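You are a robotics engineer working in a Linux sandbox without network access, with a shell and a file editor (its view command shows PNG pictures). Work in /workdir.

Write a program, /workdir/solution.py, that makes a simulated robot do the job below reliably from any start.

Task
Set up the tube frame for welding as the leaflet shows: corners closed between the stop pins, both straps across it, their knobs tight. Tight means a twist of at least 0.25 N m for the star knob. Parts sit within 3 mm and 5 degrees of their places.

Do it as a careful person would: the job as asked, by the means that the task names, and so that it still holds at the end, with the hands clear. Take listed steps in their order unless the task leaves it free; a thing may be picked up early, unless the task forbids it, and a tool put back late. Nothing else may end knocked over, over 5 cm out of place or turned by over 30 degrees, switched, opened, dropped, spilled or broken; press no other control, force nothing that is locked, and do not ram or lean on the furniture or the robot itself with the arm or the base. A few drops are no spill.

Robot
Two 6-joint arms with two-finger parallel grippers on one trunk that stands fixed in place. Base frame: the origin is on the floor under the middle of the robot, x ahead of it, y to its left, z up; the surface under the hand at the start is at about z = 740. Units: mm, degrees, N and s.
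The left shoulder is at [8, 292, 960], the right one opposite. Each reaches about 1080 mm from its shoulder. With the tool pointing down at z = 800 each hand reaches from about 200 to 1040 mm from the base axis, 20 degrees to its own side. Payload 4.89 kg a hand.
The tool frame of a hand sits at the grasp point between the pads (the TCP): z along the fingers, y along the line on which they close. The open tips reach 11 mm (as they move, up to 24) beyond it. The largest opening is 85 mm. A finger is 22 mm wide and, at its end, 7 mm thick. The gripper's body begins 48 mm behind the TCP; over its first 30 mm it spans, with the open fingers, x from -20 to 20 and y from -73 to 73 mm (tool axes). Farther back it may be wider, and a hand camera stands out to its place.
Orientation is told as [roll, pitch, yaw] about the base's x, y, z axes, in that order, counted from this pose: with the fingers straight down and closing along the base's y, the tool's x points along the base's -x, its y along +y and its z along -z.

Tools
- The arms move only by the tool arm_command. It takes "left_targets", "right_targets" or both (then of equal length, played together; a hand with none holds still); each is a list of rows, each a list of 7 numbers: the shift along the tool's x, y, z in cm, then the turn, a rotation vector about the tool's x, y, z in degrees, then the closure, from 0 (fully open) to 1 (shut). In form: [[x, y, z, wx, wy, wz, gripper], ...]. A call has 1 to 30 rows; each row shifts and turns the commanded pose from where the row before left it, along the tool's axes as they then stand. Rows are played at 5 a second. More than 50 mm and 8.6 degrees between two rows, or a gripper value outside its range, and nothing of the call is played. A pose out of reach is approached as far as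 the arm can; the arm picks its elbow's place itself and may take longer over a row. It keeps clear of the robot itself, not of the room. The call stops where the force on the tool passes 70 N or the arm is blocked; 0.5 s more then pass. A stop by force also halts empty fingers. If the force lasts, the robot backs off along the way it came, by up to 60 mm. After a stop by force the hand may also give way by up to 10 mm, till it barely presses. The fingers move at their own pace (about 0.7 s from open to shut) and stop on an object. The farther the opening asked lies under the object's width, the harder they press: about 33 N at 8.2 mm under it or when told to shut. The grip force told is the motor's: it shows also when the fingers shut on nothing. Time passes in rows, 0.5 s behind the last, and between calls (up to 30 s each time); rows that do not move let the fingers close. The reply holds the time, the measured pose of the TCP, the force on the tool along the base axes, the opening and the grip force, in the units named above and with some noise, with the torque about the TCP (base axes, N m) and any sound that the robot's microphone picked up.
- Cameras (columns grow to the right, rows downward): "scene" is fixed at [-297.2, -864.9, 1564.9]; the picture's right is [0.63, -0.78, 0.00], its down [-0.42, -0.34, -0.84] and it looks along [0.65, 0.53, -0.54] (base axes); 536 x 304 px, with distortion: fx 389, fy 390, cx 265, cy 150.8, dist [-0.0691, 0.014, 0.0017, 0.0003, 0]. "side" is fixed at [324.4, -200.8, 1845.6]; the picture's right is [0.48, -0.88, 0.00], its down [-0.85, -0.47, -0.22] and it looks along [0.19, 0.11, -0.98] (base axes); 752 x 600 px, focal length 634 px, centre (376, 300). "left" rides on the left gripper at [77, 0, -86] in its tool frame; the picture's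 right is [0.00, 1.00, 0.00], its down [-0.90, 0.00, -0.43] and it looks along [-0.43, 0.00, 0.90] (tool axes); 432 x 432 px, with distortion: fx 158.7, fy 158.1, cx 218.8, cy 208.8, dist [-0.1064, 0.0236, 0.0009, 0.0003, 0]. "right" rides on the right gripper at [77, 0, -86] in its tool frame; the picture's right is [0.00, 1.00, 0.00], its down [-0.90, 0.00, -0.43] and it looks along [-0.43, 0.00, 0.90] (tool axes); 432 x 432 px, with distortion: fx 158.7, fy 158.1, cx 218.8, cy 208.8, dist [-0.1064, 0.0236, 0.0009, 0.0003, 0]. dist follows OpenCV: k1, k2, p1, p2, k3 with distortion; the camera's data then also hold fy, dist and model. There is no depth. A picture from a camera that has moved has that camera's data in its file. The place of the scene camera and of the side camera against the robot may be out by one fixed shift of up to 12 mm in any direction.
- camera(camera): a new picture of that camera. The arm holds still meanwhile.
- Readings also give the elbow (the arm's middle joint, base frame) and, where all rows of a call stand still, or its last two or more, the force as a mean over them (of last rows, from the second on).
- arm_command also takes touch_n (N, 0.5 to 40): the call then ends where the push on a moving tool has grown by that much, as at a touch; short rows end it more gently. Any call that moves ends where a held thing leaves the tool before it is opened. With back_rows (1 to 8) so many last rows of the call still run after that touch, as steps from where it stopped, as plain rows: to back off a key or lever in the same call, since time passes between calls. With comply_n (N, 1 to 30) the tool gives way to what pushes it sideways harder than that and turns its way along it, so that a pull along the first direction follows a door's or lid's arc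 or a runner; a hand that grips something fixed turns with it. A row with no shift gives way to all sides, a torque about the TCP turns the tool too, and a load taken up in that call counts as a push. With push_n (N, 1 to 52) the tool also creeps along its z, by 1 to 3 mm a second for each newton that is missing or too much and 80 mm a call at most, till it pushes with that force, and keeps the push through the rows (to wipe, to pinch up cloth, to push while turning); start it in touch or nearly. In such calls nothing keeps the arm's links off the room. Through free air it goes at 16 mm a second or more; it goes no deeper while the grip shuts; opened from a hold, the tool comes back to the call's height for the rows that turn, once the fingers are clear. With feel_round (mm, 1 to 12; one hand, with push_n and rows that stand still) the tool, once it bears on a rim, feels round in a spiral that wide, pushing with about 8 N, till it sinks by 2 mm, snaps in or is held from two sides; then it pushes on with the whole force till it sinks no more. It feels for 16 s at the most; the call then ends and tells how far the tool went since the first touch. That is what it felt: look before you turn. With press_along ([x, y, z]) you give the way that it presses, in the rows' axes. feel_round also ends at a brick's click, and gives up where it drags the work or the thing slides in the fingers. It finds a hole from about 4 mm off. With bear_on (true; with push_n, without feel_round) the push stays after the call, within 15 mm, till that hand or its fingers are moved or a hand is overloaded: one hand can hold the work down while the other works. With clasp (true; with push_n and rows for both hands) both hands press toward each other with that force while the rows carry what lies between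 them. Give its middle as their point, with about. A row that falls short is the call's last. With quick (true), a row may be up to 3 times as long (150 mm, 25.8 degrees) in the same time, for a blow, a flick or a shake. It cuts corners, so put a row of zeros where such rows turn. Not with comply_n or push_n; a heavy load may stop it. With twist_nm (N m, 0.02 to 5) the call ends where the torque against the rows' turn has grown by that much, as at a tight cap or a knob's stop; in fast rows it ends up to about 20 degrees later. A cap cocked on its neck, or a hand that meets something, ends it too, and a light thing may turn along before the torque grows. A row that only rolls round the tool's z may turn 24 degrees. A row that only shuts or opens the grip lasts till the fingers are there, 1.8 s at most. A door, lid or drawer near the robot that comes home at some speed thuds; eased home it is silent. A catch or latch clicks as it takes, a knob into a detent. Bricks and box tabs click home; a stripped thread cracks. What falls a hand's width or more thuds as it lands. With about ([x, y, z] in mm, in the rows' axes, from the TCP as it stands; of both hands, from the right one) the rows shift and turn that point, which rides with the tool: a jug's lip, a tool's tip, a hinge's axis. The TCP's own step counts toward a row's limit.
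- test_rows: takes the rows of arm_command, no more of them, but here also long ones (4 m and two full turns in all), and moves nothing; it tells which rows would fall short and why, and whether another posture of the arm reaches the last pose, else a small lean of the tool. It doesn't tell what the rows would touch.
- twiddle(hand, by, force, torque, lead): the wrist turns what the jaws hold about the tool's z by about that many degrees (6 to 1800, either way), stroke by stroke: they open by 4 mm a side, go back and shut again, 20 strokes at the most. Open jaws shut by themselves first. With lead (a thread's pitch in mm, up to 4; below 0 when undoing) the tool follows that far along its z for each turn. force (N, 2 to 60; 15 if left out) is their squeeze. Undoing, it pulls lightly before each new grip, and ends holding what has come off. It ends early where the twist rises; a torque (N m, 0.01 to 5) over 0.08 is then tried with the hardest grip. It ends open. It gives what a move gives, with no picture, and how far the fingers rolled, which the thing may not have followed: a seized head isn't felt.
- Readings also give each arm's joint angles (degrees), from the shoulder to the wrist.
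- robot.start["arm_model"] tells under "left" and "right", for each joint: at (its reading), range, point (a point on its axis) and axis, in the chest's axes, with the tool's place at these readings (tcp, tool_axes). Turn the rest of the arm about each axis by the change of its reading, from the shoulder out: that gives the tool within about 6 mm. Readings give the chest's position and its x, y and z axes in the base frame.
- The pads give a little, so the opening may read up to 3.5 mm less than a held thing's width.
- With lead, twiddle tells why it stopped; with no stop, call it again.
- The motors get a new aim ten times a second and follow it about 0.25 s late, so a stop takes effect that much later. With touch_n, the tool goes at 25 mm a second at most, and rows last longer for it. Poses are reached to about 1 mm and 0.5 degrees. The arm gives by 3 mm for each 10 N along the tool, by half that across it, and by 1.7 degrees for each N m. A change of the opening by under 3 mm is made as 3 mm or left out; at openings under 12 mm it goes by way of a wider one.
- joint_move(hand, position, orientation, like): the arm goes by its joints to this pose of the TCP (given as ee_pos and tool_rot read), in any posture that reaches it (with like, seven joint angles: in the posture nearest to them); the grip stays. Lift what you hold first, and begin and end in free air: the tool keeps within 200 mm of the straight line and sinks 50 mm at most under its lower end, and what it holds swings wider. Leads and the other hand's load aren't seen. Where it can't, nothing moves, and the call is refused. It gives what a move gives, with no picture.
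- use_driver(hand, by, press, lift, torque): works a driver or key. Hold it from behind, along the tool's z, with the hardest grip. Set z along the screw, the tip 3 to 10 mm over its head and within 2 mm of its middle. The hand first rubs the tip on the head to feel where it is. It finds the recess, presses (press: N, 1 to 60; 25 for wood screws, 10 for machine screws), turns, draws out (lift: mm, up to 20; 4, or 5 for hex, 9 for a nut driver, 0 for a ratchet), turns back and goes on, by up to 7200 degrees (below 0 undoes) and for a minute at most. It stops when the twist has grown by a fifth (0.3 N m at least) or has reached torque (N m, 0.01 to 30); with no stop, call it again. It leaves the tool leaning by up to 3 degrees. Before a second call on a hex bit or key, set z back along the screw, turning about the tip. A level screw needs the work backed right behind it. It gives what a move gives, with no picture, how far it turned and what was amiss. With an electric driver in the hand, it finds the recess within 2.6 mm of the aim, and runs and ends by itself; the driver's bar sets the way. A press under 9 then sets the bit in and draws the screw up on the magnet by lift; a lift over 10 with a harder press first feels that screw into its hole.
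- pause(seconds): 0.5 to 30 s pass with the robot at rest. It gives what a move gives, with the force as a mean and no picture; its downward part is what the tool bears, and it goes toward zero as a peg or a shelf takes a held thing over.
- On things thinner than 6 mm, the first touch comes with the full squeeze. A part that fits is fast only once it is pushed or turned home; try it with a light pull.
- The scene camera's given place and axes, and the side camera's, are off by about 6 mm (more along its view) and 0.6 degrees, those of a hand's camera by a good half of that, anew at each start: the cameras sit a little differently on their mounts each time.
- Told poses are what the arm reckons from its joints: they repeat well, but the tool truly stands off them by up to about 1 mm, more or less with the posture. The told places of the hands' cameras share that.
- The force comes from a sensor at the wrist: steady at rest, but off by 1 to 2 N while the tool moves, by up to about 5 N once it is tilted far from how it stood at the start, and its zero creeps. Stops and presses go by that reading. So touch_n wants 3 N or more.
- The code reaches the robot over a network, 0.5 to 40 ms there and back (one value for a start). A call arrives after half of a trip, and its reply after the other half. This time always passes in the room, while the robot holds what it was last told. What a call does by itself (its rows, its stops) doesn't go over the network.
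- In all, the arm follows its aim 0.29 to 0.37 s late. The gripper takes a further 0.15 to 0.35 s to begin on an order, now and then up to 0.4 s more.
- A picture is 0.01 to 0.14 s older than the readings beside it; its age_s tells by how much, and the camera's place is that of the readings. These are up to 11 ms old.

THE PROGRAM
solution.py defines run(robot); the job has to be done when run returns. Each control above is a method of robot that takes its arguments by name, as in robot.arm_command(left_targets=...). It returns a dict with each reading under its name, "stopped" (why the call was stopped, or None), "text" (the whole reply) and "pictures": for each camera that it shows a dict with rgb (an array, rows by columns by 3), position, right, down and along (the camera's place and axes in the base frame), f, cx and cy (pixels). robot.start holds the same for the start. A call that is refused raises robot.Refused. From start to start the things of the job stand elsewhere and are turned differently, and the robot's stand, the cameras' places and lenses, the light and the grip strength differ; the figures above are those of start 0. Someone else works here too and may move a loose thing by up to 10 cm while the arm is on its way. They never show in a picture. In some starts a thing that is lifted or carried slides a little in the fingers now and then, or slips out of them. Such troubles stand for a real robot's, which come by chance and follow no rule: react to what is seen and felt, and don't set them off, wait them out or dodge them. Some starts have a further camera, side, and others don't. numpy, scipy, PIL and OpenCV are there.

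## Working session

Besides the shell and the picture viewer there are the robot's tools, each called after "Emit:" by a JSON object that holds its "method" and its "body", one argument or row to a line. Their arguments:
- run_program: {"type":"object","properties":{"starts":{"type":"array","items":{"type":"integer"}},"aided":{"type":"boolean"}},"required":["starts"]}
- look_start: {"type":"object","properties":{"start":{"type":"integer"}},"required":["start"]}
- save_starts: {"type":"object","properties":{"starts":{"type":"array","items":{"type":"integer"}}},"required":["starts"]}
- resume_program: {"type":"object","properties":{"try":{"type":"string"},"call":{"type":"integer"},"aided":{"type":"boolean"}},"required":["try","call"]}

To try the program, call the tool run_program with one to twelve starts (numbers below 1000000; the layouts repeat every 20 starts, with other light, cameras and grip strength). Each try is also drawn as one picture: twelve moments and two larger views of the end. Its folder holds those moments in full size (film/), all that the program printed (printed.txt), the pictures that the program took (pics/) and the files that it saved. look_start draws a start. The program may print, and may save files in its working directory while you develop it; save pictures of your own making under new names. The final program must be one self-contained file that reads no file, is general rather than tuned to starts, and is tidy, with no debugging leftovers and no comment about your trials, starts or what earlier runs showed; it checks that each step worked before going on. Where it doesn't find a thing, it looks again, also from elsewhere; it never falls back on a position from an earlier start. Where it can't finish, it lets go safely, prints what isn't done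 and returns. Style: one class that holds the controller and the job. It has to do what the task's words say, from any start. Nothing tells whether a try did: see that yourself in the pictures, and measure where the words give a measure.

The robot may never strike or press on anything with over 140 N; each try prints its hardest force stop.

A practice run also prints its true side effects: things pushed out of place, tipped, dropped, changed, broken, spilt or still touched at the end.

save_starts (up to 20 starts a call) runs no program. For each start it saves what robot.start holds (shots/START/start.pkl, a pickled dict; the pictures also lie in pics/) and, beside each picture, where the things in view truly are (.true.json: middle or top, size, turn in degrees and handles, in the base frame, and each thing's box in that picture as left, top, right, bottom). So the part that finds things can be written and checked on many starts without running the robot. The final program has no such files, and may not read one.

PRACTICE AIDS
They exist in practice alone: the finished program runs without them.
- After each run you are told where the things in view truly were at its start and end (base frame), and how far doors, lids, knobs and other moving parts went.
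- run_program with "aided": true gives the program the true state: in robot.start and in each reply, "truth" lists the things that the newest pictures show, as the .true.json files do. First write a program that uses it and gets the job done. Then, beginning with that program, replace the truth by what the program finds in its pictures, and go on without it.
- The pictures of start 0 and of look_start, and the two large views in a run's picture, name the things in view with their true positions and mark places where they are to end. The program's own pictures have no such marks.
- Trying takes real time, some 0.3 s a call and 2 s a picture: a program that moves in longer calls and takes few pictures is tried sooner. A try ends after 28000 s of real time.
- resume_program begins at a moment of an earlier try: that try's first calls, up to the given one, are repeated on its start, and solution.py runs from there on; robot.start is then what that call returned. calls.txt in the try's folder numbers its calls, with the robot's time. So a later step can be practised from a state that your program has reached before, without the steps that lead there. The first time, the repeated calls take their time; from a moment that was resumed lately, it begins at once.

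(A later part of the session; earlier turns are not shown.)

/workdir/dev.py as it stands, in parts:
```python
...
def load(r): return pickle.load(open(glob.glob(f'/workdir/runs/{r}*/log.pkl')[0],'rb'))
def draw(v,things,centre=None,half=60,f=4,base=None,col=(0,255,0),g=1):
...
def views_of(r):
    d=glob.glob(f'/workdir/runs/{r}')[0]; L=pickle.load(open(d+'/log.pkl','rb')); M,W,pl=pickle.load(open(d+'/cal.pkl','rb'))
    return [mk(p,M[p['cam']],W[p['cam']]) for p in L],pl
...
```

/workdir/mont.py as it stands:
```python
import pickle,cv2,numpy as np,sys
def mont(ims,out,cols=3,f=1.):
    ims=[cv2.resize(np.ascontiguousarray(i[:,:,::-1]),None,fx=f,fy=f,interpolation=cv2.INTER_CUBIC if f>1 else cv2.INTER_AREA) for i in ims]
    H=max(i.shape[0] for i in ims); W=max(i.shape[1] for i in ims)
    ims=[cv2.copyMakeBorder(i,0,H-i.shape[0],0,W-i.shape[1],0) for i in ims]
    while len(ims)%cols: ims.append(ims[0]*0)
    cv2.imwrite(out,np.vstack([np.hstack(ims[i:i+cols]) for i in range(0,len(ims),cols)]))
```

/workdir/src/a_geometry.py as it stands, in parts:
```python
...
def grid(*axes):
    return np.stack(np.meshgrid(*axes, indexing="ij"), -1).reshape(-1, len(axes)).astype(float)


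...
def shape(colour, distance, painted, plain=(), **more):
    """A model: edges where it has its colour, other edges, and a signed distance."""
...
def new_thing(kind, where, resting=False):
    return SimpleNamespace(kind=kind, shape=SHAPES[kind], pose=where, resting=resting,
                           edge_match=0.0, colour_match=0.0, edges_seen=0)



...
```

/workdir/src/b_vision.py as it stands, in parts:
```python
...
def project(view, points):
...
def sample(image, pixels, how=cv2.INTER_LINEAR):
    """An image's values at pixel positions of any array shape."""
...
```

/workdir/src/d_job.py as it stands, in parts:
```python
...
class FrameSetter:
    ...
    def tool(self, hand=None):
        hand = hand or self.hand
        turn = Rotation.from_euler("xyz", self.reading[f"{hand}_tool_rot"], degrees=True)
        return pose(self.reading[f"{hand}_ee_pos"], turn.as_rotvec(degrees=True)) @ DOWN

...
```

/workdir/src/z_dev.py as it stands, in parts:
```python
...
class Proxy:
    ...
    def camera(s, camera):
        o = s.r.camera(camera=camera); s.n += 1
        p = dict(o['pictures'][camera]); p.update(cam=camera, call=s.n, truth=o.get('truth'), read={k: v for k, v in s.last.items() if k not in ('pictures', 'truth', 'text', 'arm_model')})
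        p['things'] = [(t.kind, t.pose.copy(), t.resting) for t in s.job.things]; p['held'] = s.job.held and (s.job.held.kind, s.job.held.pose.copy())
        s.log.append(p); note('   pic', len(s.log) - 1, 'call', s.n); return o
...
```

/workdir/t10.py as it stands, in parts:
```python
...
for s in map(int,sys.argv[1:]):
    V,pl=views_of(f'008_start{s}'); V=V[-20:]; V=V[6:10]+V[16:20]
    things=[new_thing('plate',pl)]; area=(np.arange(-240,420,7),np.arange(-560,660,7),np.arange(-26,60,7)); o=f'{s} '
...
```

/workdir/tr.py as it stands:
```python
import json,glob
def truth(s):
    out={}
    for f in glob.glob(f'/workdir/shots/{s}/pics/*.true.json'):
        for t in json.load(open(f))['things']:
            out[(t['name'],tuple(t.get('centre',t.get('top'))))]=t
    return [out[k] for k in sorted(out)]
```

```bash
cd /workdir && sed -n 70,222p runs/009_start3/dev.txt | grep -E "FILL|touch_n': (4|10)|push_n|R e" | cut -c1-230
```

```text
   fit stop pin [ 584.52 -281.59  765.24] yaw -159.5 tilt 0.0 R e0.92 c1.00 n56 | err [-0.48  0.41 -0.76] yaw -90.0 tilt 0
     c 58 t127 r {'touch_n': 10} [764.8, 59.9, 824.0] [0.4, 0.0, 30.0] F [-0.3, 0.0, -0.7] op 24.8  
     c 59 t129 r {'touch_n': 4} [764.5, 60.4, 816.7] [-0.3, 0.1, 30.0] F [0.9, 0.8, 0.3] op 24.8 stopped in row 8 (right hand): the force on the tool changed by as muc 
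     c 60 t136 r {'push_n': 14, 'feel_round': 4} [764.5, 60.0, 801.8] [0.0, 0.3, 30.1] F [1.5, 0.2, 1.0] op 24.8 stopped in row 8 (right hand): it sank and bears again, or is held fro {'the right tool went since the first touch': 
   fit stop pin [764.36  60.21 776.23] yaw -149.9 tilt 0.0 R e0.93 c1.00 n56 | err [-0.64  0.21  0.23] yaw -81.0 tilt 0
FILL stop pin [  0. 150.] after call 63 cpu 42
   fit stop pin [ 524.5  -281.56  765.23] yaw 17.5 tilt 0.0 R e0.93 c1.00 n56 | err [-0.5   0.44 -0.77] yaw -90.0 tilt 0
     c 73 t156 r {'touch_n': 10} [664.8, 110.6, 823.1] [0.0, -0.3, 44.8] F [-0.3, -0.8, -0.6] op 24.8  
     c 74 t158 r {'touch_n': 4} [664.5, 110.2, 809.6] [0.0, -0.3, 44.8] F [0.2, 0.6, -3.5] op 24.8 stopped in row 12 (right hand): the force on the tool changed by as mu 
     c 75 t161 r {'push_n': 14} [664.7, 110.3, 802.6] [0.0, -0.3, 44.8] F [-2.8, -1.6, 14.1] op 24.8  
   fit stop pin [664.56 110.28 776.23] yaw 44.8 tilt 0.0 R e0.94 c1.00 n56 | err [-0.44  0.28  0.23] yaw -63.0 tilt 0
FILL stop pin [-100.  100.] after call 79 cpu 43
   fit stop pin [ 584.66 -339.77  765.24] yaw 4.5 tilt 0.0 R e0.92 c1.00 n56 | err [-0.34  0.23 -0.76] yaw -90.0 tilt 0
     c 89 t182 r {'touch_n': 10} [563.7, 59.5, 823.6] [0.0, -0.1, 44.7] F [-0.2, -0.8, -0.5] op 24.8  
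     c 90 t185 r {'touch_n': 4} [564.8, 60.6, 812.9] [-0.1, -0.1, 45.2] F [0.4, -0.5, -3.6] op 24.8 stopped in row 11 (right hand): the force on the tool changed by as mu 
     c 91 t187 r {'push_n': 14} [564.8, 60.7, 803.2] [-0.1, -0.1, 45.2] F [-2.8, -2.3, 7.7] op 24.8  
   fit stop pin [564.93  60.84 776.23] yaw 45.2 tilt 0.0 R e0.89 c1.00 n56 | err [-0.07  0.84  0.23] yaw -50.0 tilt 0
FILL stop pin [ 100. -100.] after call 95 cpu 44
   fit stop pin [ 524.75 -339.48  765.23] yaw 10.4 tilt 0.0 R e0.94 c1.00 n56 | err [-0.25  0.52 -0.77] yaw -90.0 tilt 0
     c 105 t207 r {'touch_n': 10} [763.9, -140.0, 823.4] [-0.2, 0.1, 15.0] F [-0.2, -0.4, -0.6] op 24.4  
     c 106 t210 r {'touch_n': 4} [765.4, -139.4, 811.5] [-0.2, 0.8, 15.0] F [0.6, -0.1, -3.5] op 24.4 stopped in row 11 (right hand): the force on the tool changed by as mu 
     c 107 t212 r {'push_n': 14} [765.5, -139.6, 801.6] [-0.2, 0.5, 15.1] F [-4.8, -2.0, 12.5] op 24.4  
   fit stop pin [ 764.58 -139.7   776.23] yaw 15.1 tilt 0.0 R e0.95 c1.00 n56 | err [-0.42  0.3   0.23] yaw -85.0 tilt 0
FILL stop pin [   0. -150.] after call 111 cpu 44
   fit stop pin [ 584.95 -397.72  765.24] yaw -2.3 tilt 0.0 R e0.89 c1.00 n56 | err [-0.05  0.28 -0.76] yaw -90.0 tilt 0
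     c 121 t231 r {'touch_n': 10} [663.8, -189.3, 824.3] [0.0, -0.1, 14.8] F [-0.2, 0.1, -0.7] op 24.8  
     c 122 t233 r {'touch_n': 4} [664.7, -189.9, 814.5] [0.0, -0.1, 14.8] F [0.2, 0.0, -1.6] op 24.8 stopped in row 10 (right hand): the force on the tool changed by as mu 
     c 123 t235 r {'push_n': 14} [664.5, -190.1, 803.6] [0.1, -0.3, 14.8] F [-1.6, 0.9, 6.5] op 24.8  
   fit stop pin [ 664.78 -190.04  776.23] yaw 14.8 tilt 0.0 R e0.82 c1.00 n56 | err [-0.22 -0.04 -0.77] yaw -73.0 tilt 0
FILL stop pin [-100. -100.] after call 127 cpu 45
   fit stop pin [ 524.68 -397.47  765.23] yaw 176.2 tilt 0.0 R e0.91 c1.00 n56 | err [-0.32  0.53 -0.77] yaw -90.0 tilt 0
     c 137 t254 r {'touch_n': 10} [564.0, -140.0, 823.4] [0.2, 0.1, 30.2] F [-0.3, 0.1, -0.8] op 24.8  
     c 138 t256 r {'touch_n': 4} [564.8, -139.6, 814.4] [0.0, 0.5, 29.7] F [1.0, 0.5, -2.0] op 24.8 stopped in row 10 (right hand): the force on the tool changed by as mu 
     c 139 t258 r {'push_n': 14} [564.8, -139.8, 804.4] [0.0, 0.2, 29.7] F [-0.7, 0.2, 6.7] op 24.8  
   fit stop pin [ 565.33 -139.32  776.23] yaw -150.3 tilt 0.0 R e0.95 c1.00 n56 | err [ 0.33  0.68 -1.77] yaw -57.0 tilt 0
```

```bash
cd /workdir && sed -n 615,700p runs/009_start3/dev.txt | grep -v "pic " | cut -c1-200; grep -n -B6 -A3 "70 N\|passe" runs/009_start3/dev.txt | grep -v "pic \| fit " | cut -c1-220 | head -60
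```

```text
FILL strap [ 0. 50.] after call 345 cpu 64
PLAN 0.0s ('right', 12.2, array([ 0.  ,  0.  , 20.47]), [(0.0, 88.0), (0.0, -0.0)], [37, 37])
     c 346 t612 l  [495.4, 558.9, 1031.8] [0.1, 0.0, 0.4] F [-0.1, -0.4, -1.0] op 85.3  
     c 347 t617 r  [704.0, -347.5, 842.4] [0.2, 0.1, 87.9] F [0.5, -0.3, 0.3] op 37.2  
   fit strap [ 704.09 -348.03  744.72] yaw 88.2 tilt 0.0 R e0.99 c1.00 n44 | err [ 0.09 -0.03 -0.28] yaw -92.0 tilt 0
     c 349 t619 r  [704.5, -348.2, 792.8] [-0.2, 0.0, 88.3] F [0.3, 0.0, 0.3] op 37.2  
     c 350 t620 r {'touch_n': 8} [703.9, -347.9, 772.3] [-0.2, 0.0, 88.2] F [0.2, -0.2, 0.2] op 37.2  
     c 351 t621 r {'touch_n': 8} [703.9, -348.0, 765.7] [0.2, -0.2, 88.2] F [0.4, -0.2, 0.2] op 37.2  
     c 352 t623 r  [703.9, -348.0, 765.7] [0.2, -0.2, 88.2] F [0.3, -0.1, 0.1] op 26.0  
   fit strap [ 703.68 -348.19  744.72] yaw 88.3 tilt 0.2  e0.99 c0.92 n38 | err [-0.32 -0.19 -0.28] yaw -92.0 tilt 0
   fit strap [ 703.67 -348.41  744.72] yaw 88.3 tilt 0.2  e0.95 c0.92 n38 | err [-0.33 -0.41 -0.28] yaw -92.0 tilt 0
     c 354 t629 r  [665.2, 10.4, 858.3] [-0.1, -0.1, -0.4] F [0.2, -0.6, -3.7] op 26.0  
   fit strap [664.83  10.5  837.32] yaw -0.5 tilt 0.1  e0.88 c0.82 n38 | err [-1.17  0.5  -0.68] yaw 180.0 tilt 0
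   fit strap [664.54  10.51 838.36] yaw -0.5 tilt 0.4  e1.00 c0.81 n38 | err [-1.46  0.51  0.36] yaw 180.0 tilt 0
   fit plate [664.36 -39.74 771.99] yaw -0.1 tilt 0.0  e0.96 c0.00 n211
     c 356 t631 r {'touch_n': 10} [665.8, 10.2, 847.7] [0.1, 0.3, 0.2] F [0.2, 0.5, -2.5] op 26.0  
     c 357 t636 r {'touch_n': 22} [664.9, 10.2, 822.5] [0.2, 0.0, -0.3] F [0.8, 0.3, -1.4] op 26.0 stopped in row 25 (right hand): the force on the tool changed by as mu 
     c 358 t638 r  [664.9, 10.3, 822.5] [-0.3, 0.3, -0.3] F [0.5, -0.1, 1.0] op 36.8  
     c 359 t639 r  [665.1, 10.3, 899.2] [-0.3, 0.3, -0.3] F [0.3, -0.7, -0.8] op 36.8  
   fit strap [664.96  10.27 801.73] yaw -0.5 tilt 0.0 R e0.84 c0.84 n41 | err [-0.04  0.27 -0.27] yaw 180.0 tilt 0
FILL strap [  0. -50.] after call 360 cpu 64
PLAN 0.0s ('right', 9.4, array([ 0.  ,  0.  , 20.47]), [(0.0, 83.0), (0.0, -0.0)], [37, 37])
     c 361 t643 r  [649.4, -384.2, 841.2] [0.1, -0.4, 83.4] F [-0.2, -0.4, -0.1] op 36.8  
   fit strap [ 649.49 -384.16  744.73] yaw 83.0 tilt 0.0 R e1.00 c1.00 n44 | err [-0.51  0.84 -0.27] yaw -97.0 tilt 0
     c 363 t645 r  [649.3, -384.3, 793.4] [-0.2, 0.3, 82.9] F [0.1, -0.2, 0.3] op 36.8  
     c 364 t646 r {'touch_n': 8} [649.6, -384.3, 772.1] [0.3, 0.1, 82.9] F [0.2, -0.6, 0.8] op 36.8  
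     c 365 t648 r {'touch_n': 8} [649.4, -384.0, 765.2] [-0.2, -0.2, 83.2] F [0.4, 0.0, 0.5] op 36.8  
     c 366 t649 r  [649.4, -384.0, 765.1] [-0.2, -0.2, 83.2] F [0.7, 0.0, 0.4] op 26.0  
   fit strap [ 649.28 -384.39  744.73] yaw 83.3 tilt 0.2  e1.00 c0.90 n38 | err [-0.72  0.61 -0.27] yaw -97.0 tilt 0
   fit strap [ 649.26 -384.43  744.73] yaw 83.3 tilt 0.2  e1.00 c0.90 n38 | err [-0.74  0.57 -0.27] yaw -97.0 tilt 0
     c 368 t654 r  [664.6, -89.8, 859.3] [0.2, -0.4, -0.1] F [-0.2, -0.1, -2.9] op 26.0  
   fit strap [664.27 -89.61 838.93] yaw -0.2 tilt 0.3  e0.99 c0.84 n38 | err [-0.73  0.39 -0.07] yaw 180.0 tilt 1
   fit strap [664.29 -89.61 839.34] yaw -0.3 tilt 1.0  e1.00 c0.85 n38 | err [-0.71  0.39  0.34] yaw 180.0 tilt 1
   fit plate [664.62 -39.69 771.92] yaw -0.1 tilt 0.0  e0.95 c0.00 n210
     c 370 t656 r {'touch_n': 10} [664.9, -89.7, 847.4] [-0.2, -0.2, -0.1] F [0.3, 0.0, -3.3] op 26.0  
     c 371 t662 r {'touch_n': 22} [665.2, -89.5, 821.9] [-0.2, -0.2, -0.1] F [-1.3, -0.5, -0.5] op 26.0 stopped in row 25 (right hand): the force on the tool changed by as mu 
     c 372 t663 r  [665.2, -89.5, 822.0] [-0.2, -0.2, -0.1] F [-0.1, -0.2, 0.6] op 36.8  
     c 373 t665 r  [665.0, -89.6, 898.4] [-0.2, -0.2, -0.1] F [0.2, -0.2, -0.1] op 36.8  
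   fit strap [664.71 -89.78 801.73] yaw -0.3 tilt 0.0 R e0.86 c0.83 n41 | err [-0.29  0.22 -0.27] yaw 180.0 tilt 0
     c 375 t667 r  [674.1, 60.5, 912.1] [0.4, 0.1, -0.1] F [0.6, -0.4, -0.2] op 84.8  
     c 377 t670 r  [795.4, -39.0, 912.3] [-0.2, 0.1, 0.4] F [0.1, -0.6, 0.1] op 84.8  
     c 379 t672 r  [674.1, -139.4, 912.0] [-0.2, 0.0, -0.2] F [0.4, 0.9, -0.3] op 84.8  
STOCK
   fit block [ 554.15 -340.36  750.25] yaw -90.0 tilt 0.0 R e0.82 c0.61 n87
   fit star knob [ 817.82 -295.52  751.23] yaw 57.7 tilt 0.0 R e0.86 c0.66 n267 | err [-1.18  0.48  0.23] yaw -64.0 tilt 0
   fit star knob [ 784.67 -374.09  751.23] yaw 3.9 tilt 0.0 R e0.90 c0.70 n230 | err [-1.33 -0.09  0.23] yaw -56.0 tilt 0
   fit stop pin [764.73  59.72 776.13] yaw -149.9 tilt 0.0 R e0.96 c0.90 n123 | err [-0.27 -0.28  0.13] yaw -79.0 tilt 0
   fit stop pin [664.87 110.12 776.14] yaw 44.8 tilt 0.0 R e0.99 c0.89 n122 | err [-0.13  0.12  0.14] yaw -63.0 tilt 0
   fit stop pin [564.89  60.64 776.29] yaw 45.2 tilt 0.0 R e0.98 c0.85 n103 | err [-0.11  0.64  0.29] yaw -50.0 tilt 0
   fit stop pin [ 764.32 -139.44  776.16] yaw 15.1 tilt 0.0 R e0.93 c0.91 n130 | err [-0.68  0.56  0.16] yaw -85.0 tilt 0
   fit stop pin [ 664.41 -190.26  776.26] yaw 14.8 tilt 0.0 R e0.97 c0.91 n127 | err [-0.59 -0.26 -0.74] yaw -73.0 tilt 0
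   fit stop pin [ 564.04 -139.72  776.25] yaw -150.3 tilt 0.0 R e0.51 c0.72 n97 | err [-0.96  0.28 -1.75] yaw -57.0 tilt 1
   fit long tube [739.58 -42.82 784.22] yaw 89.6 tilt 0.0 R e0.83 c0.58 n85 | err [-0.42  0.18  0.22] yaw 90.0 tilt 0
   fit long tube [589.73 -38.1  784.22] yaw -90.3 tilt 0.0 R e0.61 c0.60 n71 | err [-0.27  0.9   0.22] yaw -90.0 tilt 0
   fit short tube [ 662.   -163.41  784.22] yaw -0.5 tilt 0.0 R e0.84 c0.70 n76 | err [-1.    0.59  0.22] yaw 0.0 tilt 0
   fit short tube [663.81  84.47 784.22] yaw -0.2 tilt 180.0 R e0.79 c0.71 n81 | err [-1.19 -0.53  0.22] yaw 180.0 tilt 0
   fit strap [664.89  10.6  801.73] yaw -0.4 tilt 0.0 R e0.92 c0.78 n160 | err [-0.11  0.6  -0.27] yaw 180.0 tilt 0
   fit strap [664.93 -89.61 801.73] yaw -0.2 tilt 0.0 R e0.94 c0.78 n159 | err [-0.07  0.39 -0.27] yaw 180.0 tilt 0
STOCK lacking []
FILL long tube [74.3  0. ] after call 380 cpu 66
PLAN 0.0s None
PLAN 0.0s None
SETBACK no part for it can be gripped
RECOVER after call 380
     c 381 t675 r  [673.7, -139.5, 951.9] [-0.2, 0.0, -0.2] F [-0.3, 0.1, 0.2] op 84.8  
     c 382 t677 r  [683.5, -38.9, 911.9] [0.1, -0.1, -0.2] F [0.3, 0.0, 0.2] op 84.8  
     c 384 t680 r  [804.4, -139.6, 911.4] [0.1, 0.1, 0.3] F [-0.2, -0.1, 0.6] op 84.8  
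     c 386 t682 r  [683.5, -239.5, 912.2] [-0.1, 0.1, -0.1] F [0.8, -0.7, 0.3] op 84.8  
STOCK
   fit block [ 554.29 -339.68  750.24] yaw -90.2 tilt 0.0 R e0.89 c0.74 n124
   fit star knob [ 818.42 -296.    751.23] yaw 55.5 tilt 0.0 R e0.90 c0.68 n357 | err [-0.58 -0.    0.23] yaw -64.0 tilt 0
   fit star knob [ 784.87 -374.4   751.23] yaw 5.3 tilt 0.0 R e0.89 c0.67 n291 | err [-1.13 -0.4   0.23] yaw -56.0 tilt 0
817-PLAN 0.0s None
818-SETBACK no part for it can be gripped
819-RECOVER after call 415
820-     c 416 t723 r  [723.8, -638.4, 952.6] [-0.3, 0.1, 0.1] F [0.3, -0.3, -0.4] op 84.8  
821-     c 417 t726 r  [734.3, -537.9, 912.0] [0.1, -0.2, -0.4] F [0.4, 0.1, 0.6] op 84.8  
823:     c 419 t728 r  [834.2, -620.5, 927.3] [0.3, 0.3, -0.1] F [0.8, 0.7, 0.1] op 84.8 stopped in row 8 (right hand): the force on the tool passed its limit  
824-     c 420 t729 r  [834.3, -620.7, 966.4] [0.5, 0.4, -0.1] F [-0.2, 1.9, -1.3] op 84.4  
825-     c 421 t731 r  [733.8, -539.1, 912.3] [0.0, 0.3, -0.1] F [0.4, -0.2, 0.3] op 84.8  
--
853-PLAN 0.0s None
854-SETBACK no part for it can be gripped
855-RECOVER after call 432
856-     c 433 t749 r  [742.4, -652.3, 952.0] [0.1, -0.2, 0.2] F [0.5, 0.1, -0.2] op 84.8  
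857-     c 434 t751 r  [752.9, -552.2, 911.2] [-0.3, 0.1, -0.3] F [-0.1, 0.3, 0.3] op 84.8  
859:     c 436 t754 r  [868.4, -624.7, 925.9] [-3.0, -1.3, -2.4] F [-2.4, 5.6, 1.7] op 80.4 stopped in row 8 (right hand): the force on the tool passed its limit  
860-     c 437 t755 r  [867.4, -622.4, 963.6] [-2.0, -0.9, -1.6] F [0.1, 6.5, -3.5] op 83.6  
861-     c 438 t757 r  [752.1, -554.2, 913.7] [-0.1, -0.1, -0.5] F [0.2, -0.4, 0.1] op 85.3  
863:     c 440 t760 r  [868.1, -626.5, 928.4] [-3.2, -1.5, -1.8] F [0.0, 1.9, 2.2] op 76.9 stopped in row 8 (right hand): the force on the tool passed its limit  
864-     c 441 t761 r  [867.6, -622.2, 965.5] [-1.9, -0.9, -1.5] F [0.6, 5.5, -4.1] op 84.0  
865-     c 442 t764 r  [752.2, -554.7, 914.2] [-0.1, 0.0, -0.3] F [0.4, 0.2, 0.2] op 85.3  
867:     c 444 t766 r  [869.3, -625.9, 925.7] [-4.0, -1.8, -2.0] F [-1.0, 2.7, 1.0] op 79.2 stopped in row 8 (right hand): the force on the tool passed its limit  
868-     c 445 t770 r  [499.0, -563.4, 1032.9] [0.7, 0.2, 0.1] F [0.9, -0.1, 0.0] op 85.3  
```

```bash
cd /workdir && ls runs/009_start3 runs/009_start3/film | head -40; grep -n "SEARCH tin\|SEARCH leaflet" runs/009_start3/dev.txt; python - <<'E'
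import json,glob
for s in range(20):
    T={}
    for f in glob.glob(f'/workdir/shots/{s}/**/*.true.json',recursive=True):
        d=json.load(open(f))
        d=d if isinstance(d,list) else d.get('things',d)
        for t in d:
            if not any(k in t['name'] for k in ('pin','tube','strap','knob')) or 'block' in t['name']:
                T[t['name']]={k:v for k,v in t.items() if k not in('name','box')}
    print(s,T)
E
```

```text
runs/009_start3:
cal.pkl
calls.txt
dev.txt
film
film.png
log.pkl
pics
printed.txt
solution.py
states.pkl

runs/009_start3/film:
00_0s.png
01_23s.png
02_57s.png
03_80s.png
04_143s.png
05_182s.png
06_246s.png
07_311s.png
08_389s.png
09_486s.png
10_636s.png
11_770s.png
49:   SEARCH leaflet [966.87   4.42 872.28] yaw 3.5 tilt 0.0 R e0.87 c0.40 n178
50:   SEARCH tin [ 863.44 -669.78  814.73] yaw -16.1 tilt 0.0 R e0.60 c0.40 n141
0 {}
1 {}
2 {'leaflet': {'centre': [904.0, 85.0, 873.0], 'size': [420.0, 193.0, 265.0], 'yaw': -84.0, 'tilt': 0, 'foot_top_z': [740.0, 1005.0]}}
3 {}
4 {}
5 {'leaflet': {'centre': [904.0, -144.0, 873.0], 'size': [420.0, 193.0, 265.0], 'yaw': -87.0, 'tilt': 0, 'foot_top_z': [740.0, 1005.0]}}
6 {}
7 {}
8 {}
9 {}
10 {}
11 {}
12 {}
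13 {}
14 {}
15 {}
16 {}
17 {}
18 {}
19 {}
```

View /workdir/runs/009_start3/film.png

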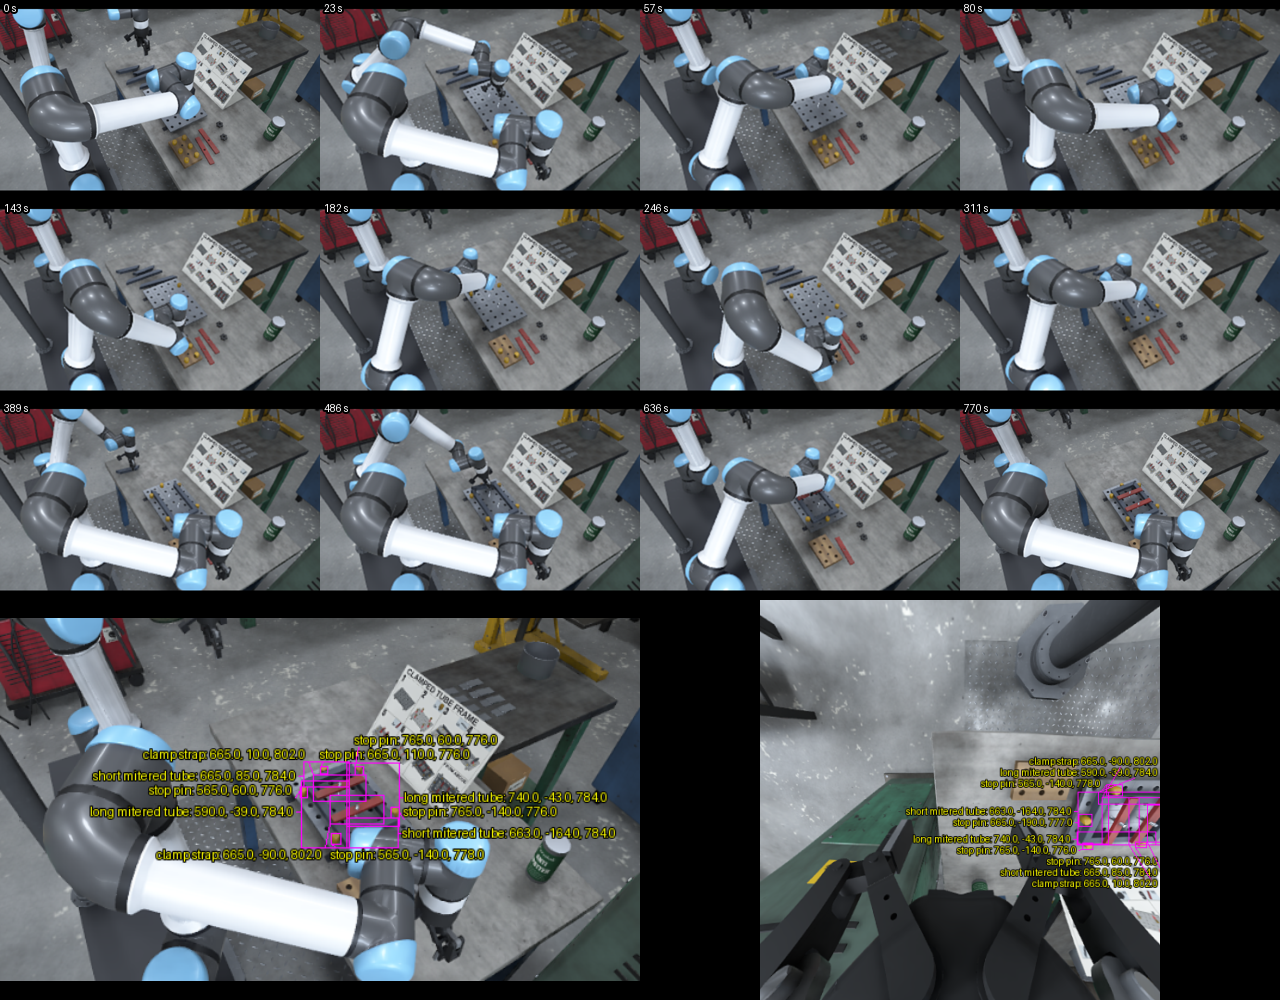

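```bash
cd /workdir && cat dev.py; sed -n 815,830p runs/009_start3/dev.txt | cut -c1-120; cat runs/009_start3/printed.txt | tail -30
```

```text
import pickle, time, glob, json, sys, os
for _f in sorted(glob.glob('/workdir/src/[a-c]_*.py')): exec(compile(open(_f).read(),_f,'exec'))
from mont import mont
from tr import truth
np.set_printoptions(suppress=True,precision=2,linewidth=190)
def tool_of(read,h): return pose(read[h+'_ee_pos'],Rotation.from_euler('xyz',read[h+'_tool_rot'],degrees=True).as_rotvec(degrees=True))@DOWN
def mk(p,mount=np.eye(4),white=np.zeros(3)):
    h=p['cam']; v=make_view(p,mount,white,tool_of(p['read'],h),p['read'][h+'_opening']); v.rgb=p['rgb']; v.pic=p; return v
def load(r): return pickle.load(open(glob.glob(f'/workdir/runs/{r}*/log.pkl')[0],'rb'))
def draw(v,things,centre=None,half=60,f=4,base=None,col=(0,255,0),g=1):
    im=v.rgb if base is None else np.repeat((base*255).astype(np.uint8)[...,None],3,2)
    im=(255*(im/255)**g).astype(np.uint8)
    c=np.array([216,216]) if centre is None else np.round(project(v,np.array(centre,float))).astype(int)
    c=np.clip(c,half,432-half); o=c-half
    im=cv2.resize(np.ascontiguousarray(im[o[1]:o[1]+2*half,o[0]:o[0]+2*half]),None,fx=f,fy=f,interpolation=cv2.INTER_CUBIC)
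    for t in things:
        m=t.shape; sight=transform(inv(t.pose),v.camera[None,:3,3])-m.points
        facing=dot(sight[:,None],m.normals)>0; bend=dot(m.normals[:,0],m.normals[:,1])
        k=(facing[:,0]!=facing[:,1])|(facing.all(1)&((bend<.65)|(bend>.9999)))
        P=transform(t.pose,m.points[k]); P=P[in_sight(v,P,[t])]
        for u in ((project(v,P)-o+.5)*f-.5): cv2.circle(im,tuple(np.round(u).astype(int).tolist()),1 if f>2 else 0,getattr(t,'col',col),-1)
    return im
NAMES={'stop pin':'stop pin','long mitered tube':'long tube','short mitered tube':'short tube','clamp strap':'strap','star knob':'star knob','leaflet':'leaflet'}
def yaw(m): return np.degrees(np.arctan2(m[1,0],m[0,0]))
def views_of(r):
    d=glob.glob(f'/workdir/runs/{r}')[0]; L=pickle.load(open(d+'/log.pkl','rb')); M,W,pl=pickle.load(open(d+'/cal.pkl','rb'))
    return [mk(p,M[p['cam']],W[p['cam']]) for p in L],pl
def drawm(v,t,others=(),half=60,f=4,reach=2,g=1):
    im=draw(v,[],t.pose[:3,3],half,f,g=g); c=np.clip(np.round(project(v,t.pose[:3,3])).astype(int),half,432-half); o=c-half
    P,A,off,px,cl=match_edges(t,v,list(others),reach)
    for p,a,d,x,k in zip(P,A,off,px,cl):
        u=np.round(((project(v,p)-o+.5)*f-.5)).astype(int).tolist(); w=np.round(((project(v,p+a*d)-o+.5)*f-.5)).astype(int).tolist()
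        cv2.circle(im,u,1,(0,255,0) if k>.5 else (255,0,0),-1)
        if k>.5: cv2.line(im,u,w,(255,255,0) if abs(d/x)>.8 else (0,255,0),1)
    return im
def true_thing(x):
    k=NAMES[x['name']]; return new_thing(k,pose((*x['centre'][:2],np.mean(x['foot_top_z'])),x['yaw']*UP))
FILL long tube [74.3  0. ] after call 415 cpu 73
PLAN 0.0s None
PLAN 0.0s None
SETBACK no part for it can be gripped
RECOVER after call 415
     c 416 t723 r  [723.8, -638.4, 952.6] [-0.3, 0.1, 0.1] F [0.3, -0.3, -0.4] op 84.8  
     c 417 t726 r  [734.3, -537.9, 912.0] [0.1, -0.2, -0.4] F [0.4, 0.1, 0.6] op 84.8  
   pic 131 call 418
     c 419 t728 r  [834.2, -620.5, 927.3] [0.3, 0.3, -0.1] F [0.8, 0.7, 0.1] op 84.8 stopped in row 8 (right hand): the 
     c 420 t729 r  [834.3, -620.7, 966.4] [0.5, 0.4, -0.1] F [-0.2, 1.9, -1.3] op 84.4  
     c 421 t731 r  [733.8, -539.1, 912.3] [0.0, 0.3, -0.1] F [0.4, -0.2, 0.3] op 84.8  
   pic 132 call 422
     c 423 t734 r  [852.8, -624.7, 927.4] [-2.1, -0.9, -1.0] F [-18.1, 36.0, 2.5] op 79.6  
     c 424 t735 r  [855.8, -624.2, 955.1] [1.1, 0.2, -0.1] F [-2.5, 34.2, -19.1] op 76.9  
     c 425 t737 r  [733.0, -553.2, 921.3] [-0.9, -0.3, 0.3] F [0.8, -0.2, 1.0] op 84.8  
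FILL long tube [74.3  0. ] after call 425 cpu 74
Placing a short tube: the short tube is not seen in its place.
Placing a short tube: the short tube does not go home.
Placing a short tube: the short tube is not seen in its place.
Placing a short tube: the short tube does not go home.
Placing a short tube: the short tube is not seen in its place.
Placing a long tube: no part for it can be gripped.
Placing a long tube: no part for it can be gripped.
Placing a long tube: no part for it can be gripped.
Placing a long tube: no part for it can be gripped.
Placing a long tube: no part for it can be gripped.
Placing a long tube: no part for it can be gripped.
While recovering: stopped in row 8 (right hand): the force on the tool passed its limit at 70 N (the readings are from after the stop); the commanded pose is now the measured one.
While recovering: the hand did not get where it was sent.
While recovering: the hand did not get where it was sent.
Placing a long tube: no part for it can be gripped.
Placing a long tube: no part for it can be gripped.
While recovering: stopped in row 8 (right hand): the force on the tool passed its limit at 76 N (the readings are from after the stop); the commanded pose is now the measured one.
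While recovering: stopped in row 8 (right hand): the force on the tool passed its limit at 77 N (the readings are from after the stop); the commanded pose is now the measured one.
While recovering: stopped in row 8 (right hand): the force on the tool passed its limit at 74 N (the readings are from after the stop); the commanded pose is now the measured one.
Giving up: a long tube could not be placed.
Not done: the long tube at (74, 0) on the plate.
Not done: the star knob at (0, 50) on the plate.
Not done: the star knob at (0, -50) on the plate.
```

```bash
cd /workdir && cat > t11.py <<'E'
from dev import *
V,pl=views_of('009_start3')
ims=[]
for i in (19,21,129,130,131,132):
    v=V[i]; T=[new_thing(*t) for t in V[131].pic['things'] if t[0]=='tin']
    print(i,v.pic['cam'],v.tool[:3,3])
    ims.append(draw(v,T,None,216,1))
mont(ims,'v/a.png',3)
E
python t11.py
```

```text
19 right [ 833.  -440.2  942.6]
21 right [ 684.4 -469.5  941.7]
129 right [ 843.5 -539.3  911.2]
130 right [ 724.  -638.3  913. ]
131 right [ 734.3 -537.9  912. ]
132 right [ 733.8 -539.1  912.3]
```

View /workdir/v/a.png

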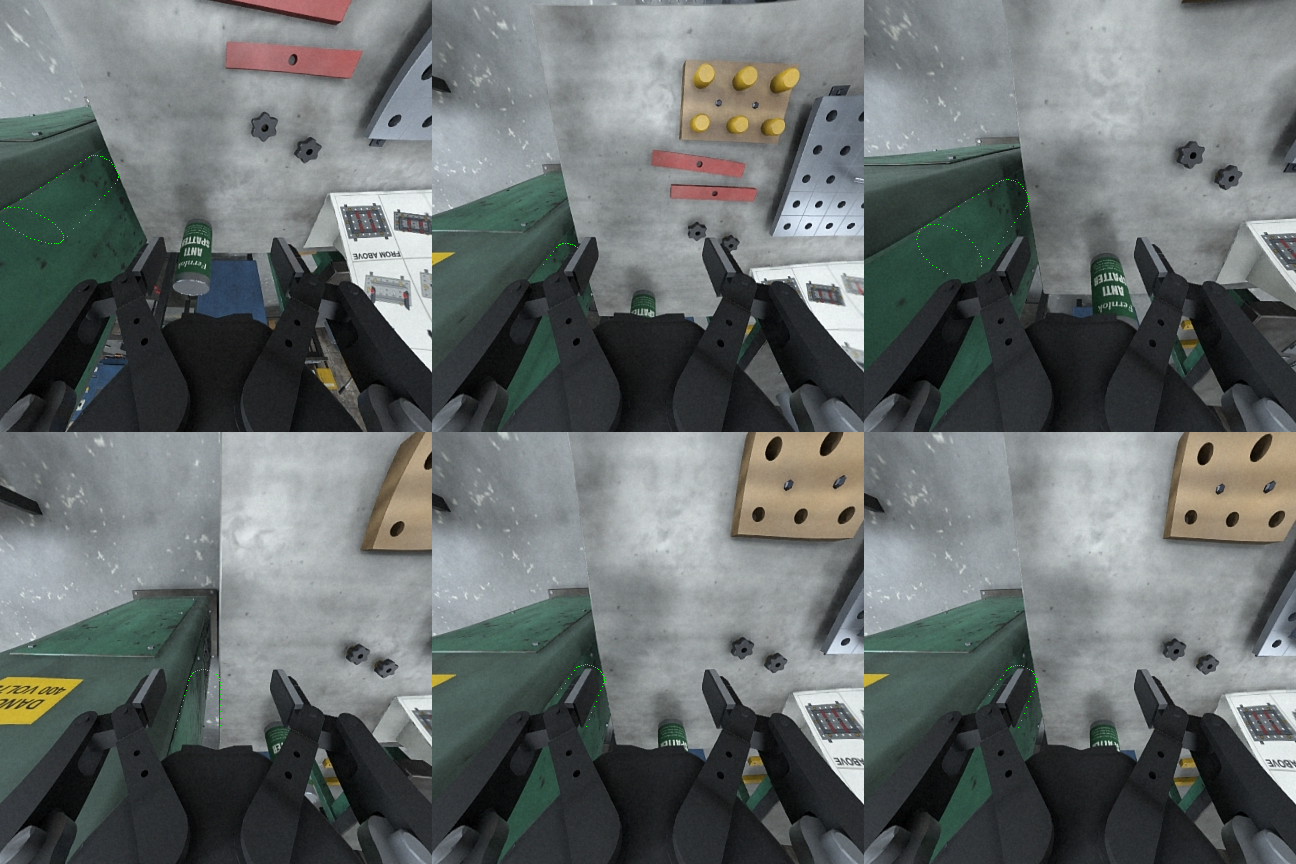

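```bash
cd /workdir && cat > t11.py <<'E'
from dev import *
ims=[]
for s in (1,2,3,4,6,7,8,9,11,12,14,18):
    V,pl=views_of(f'008_start{s}')
    xs=np.arange(600,-500,-4.); ys=np.arange(950,-850,-4.)
    P=grid(xs+pl[0,3],ys+pl[1,3],[740]).reshape(len(xs),-1,3)
    acc=np.zeros(P.shape); W=np.zeros(P.shape[:2])+1e-9
    for v in V:
        px=project(v,P); w=sample(v.free,px)*(200/norm(P-v.camera[:3,3],axis=-1))**8*((P-v.camera[:3,3])@v.camera[:3,2]>0.35*norm(P-v.camera[:3,3],axis=-1))
        acc+=w[...,None]*sample(v.rgb.astype(np.float32),px); W+=w
    im=(acc/W[...,None]).astype(np.uint8).copy()
    for y in (-600,-300,0,300,600): cv2.line(im,(int((950-y)/4),0),(int((950-y)/4),8),(255,0,0),2)
    for x in (-300,0,300): cv2.line(im,(0,int((600-x)/4)),(8,int((600-x)/4)),(255,0,0),2)
    for y in (-560,560): cv2.circle(im,(int((950-y+pl[1,3])/4),int((600-500+pl[0,3])/4)),18,(255,0,255),1)
    cv2.putText(im,'%d %s'%(s,pl[:2,3].round()),(10,270),0,.5,(255,255,0),1)
    ims.append(im)
mont(ims,'v/a.png',3)
E
python t11.py
```

```text
(no output)
```

View /workdir/v/a.png

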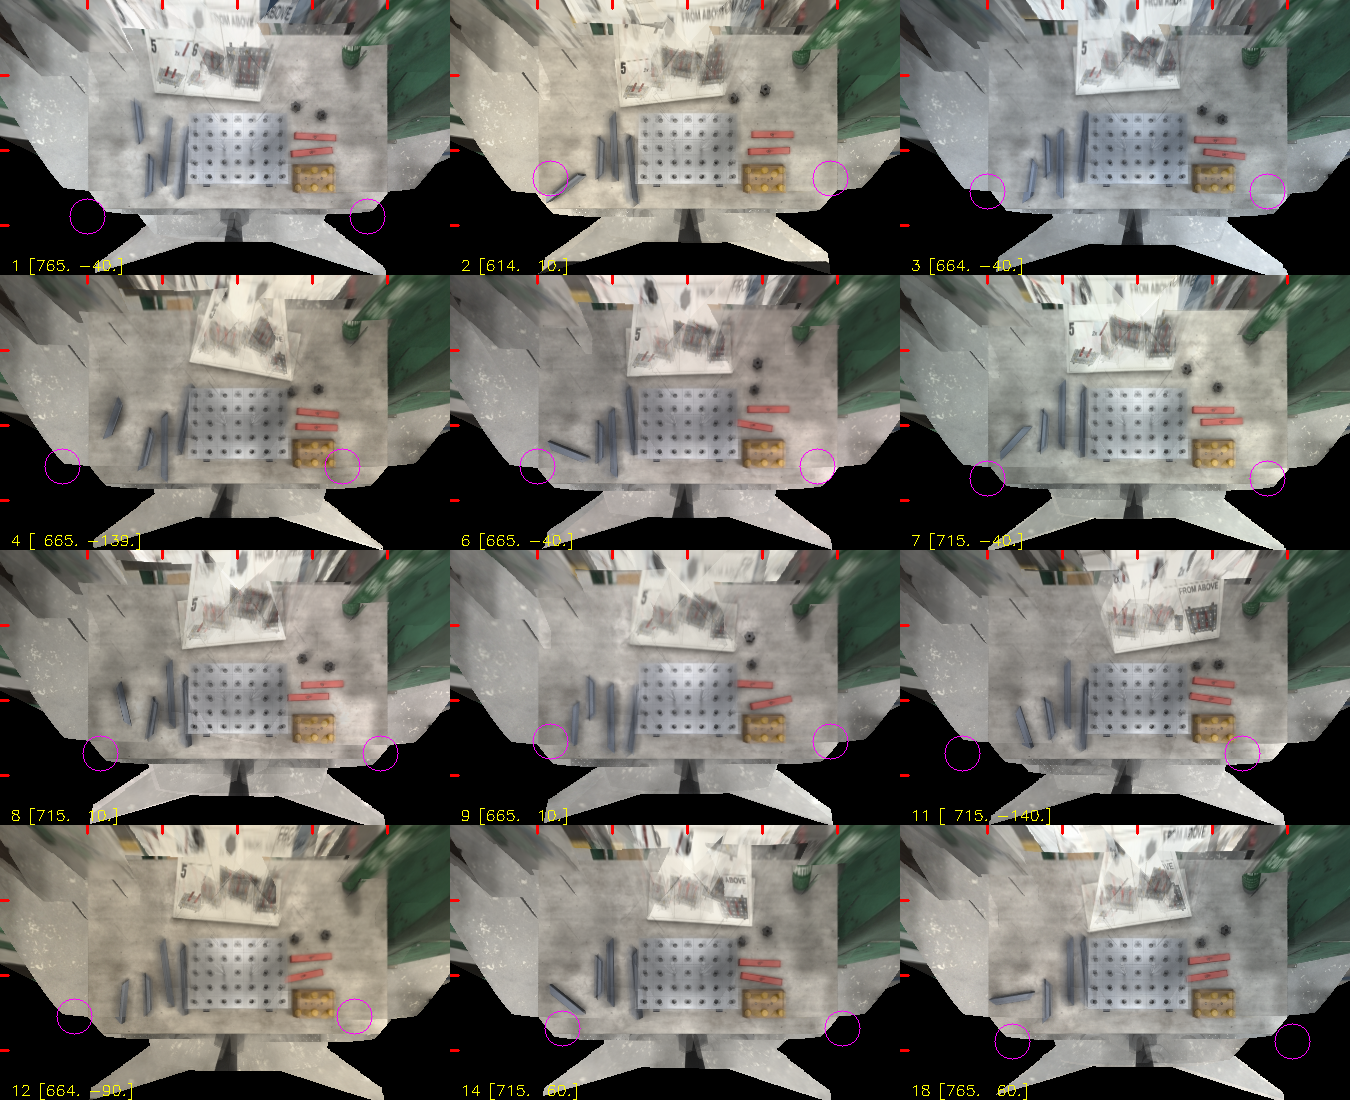

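```bash
cd /workdir && sed -n 57,61p runs/009_start3/calls.txt | cut -c1-400; ls runs; ls *.py
```

```text
57 125.2 s camera
58 126.6 s arm_command
59 128.8 s arm_command
60 135.6 s arm_command
61 136.9 s arm_command
002_start5
003_start5
004_start5
005_start5
006_start5
007_start0
008_start1
008_start11
008_start12
008_start14
008_start18
008_start2
008_start3
008_start4
008_start6
008_start7
008_start8
008_start9
009_start3
base.py
cam.py
dev.py
mont.py
solution.py
t1.py
t10.py
t11.py
t2.py
t3.py
t4.py
t5.py
t6.py
t7.py
t8.py
t9.py
tr.py
vis0.py
vis1.py
```

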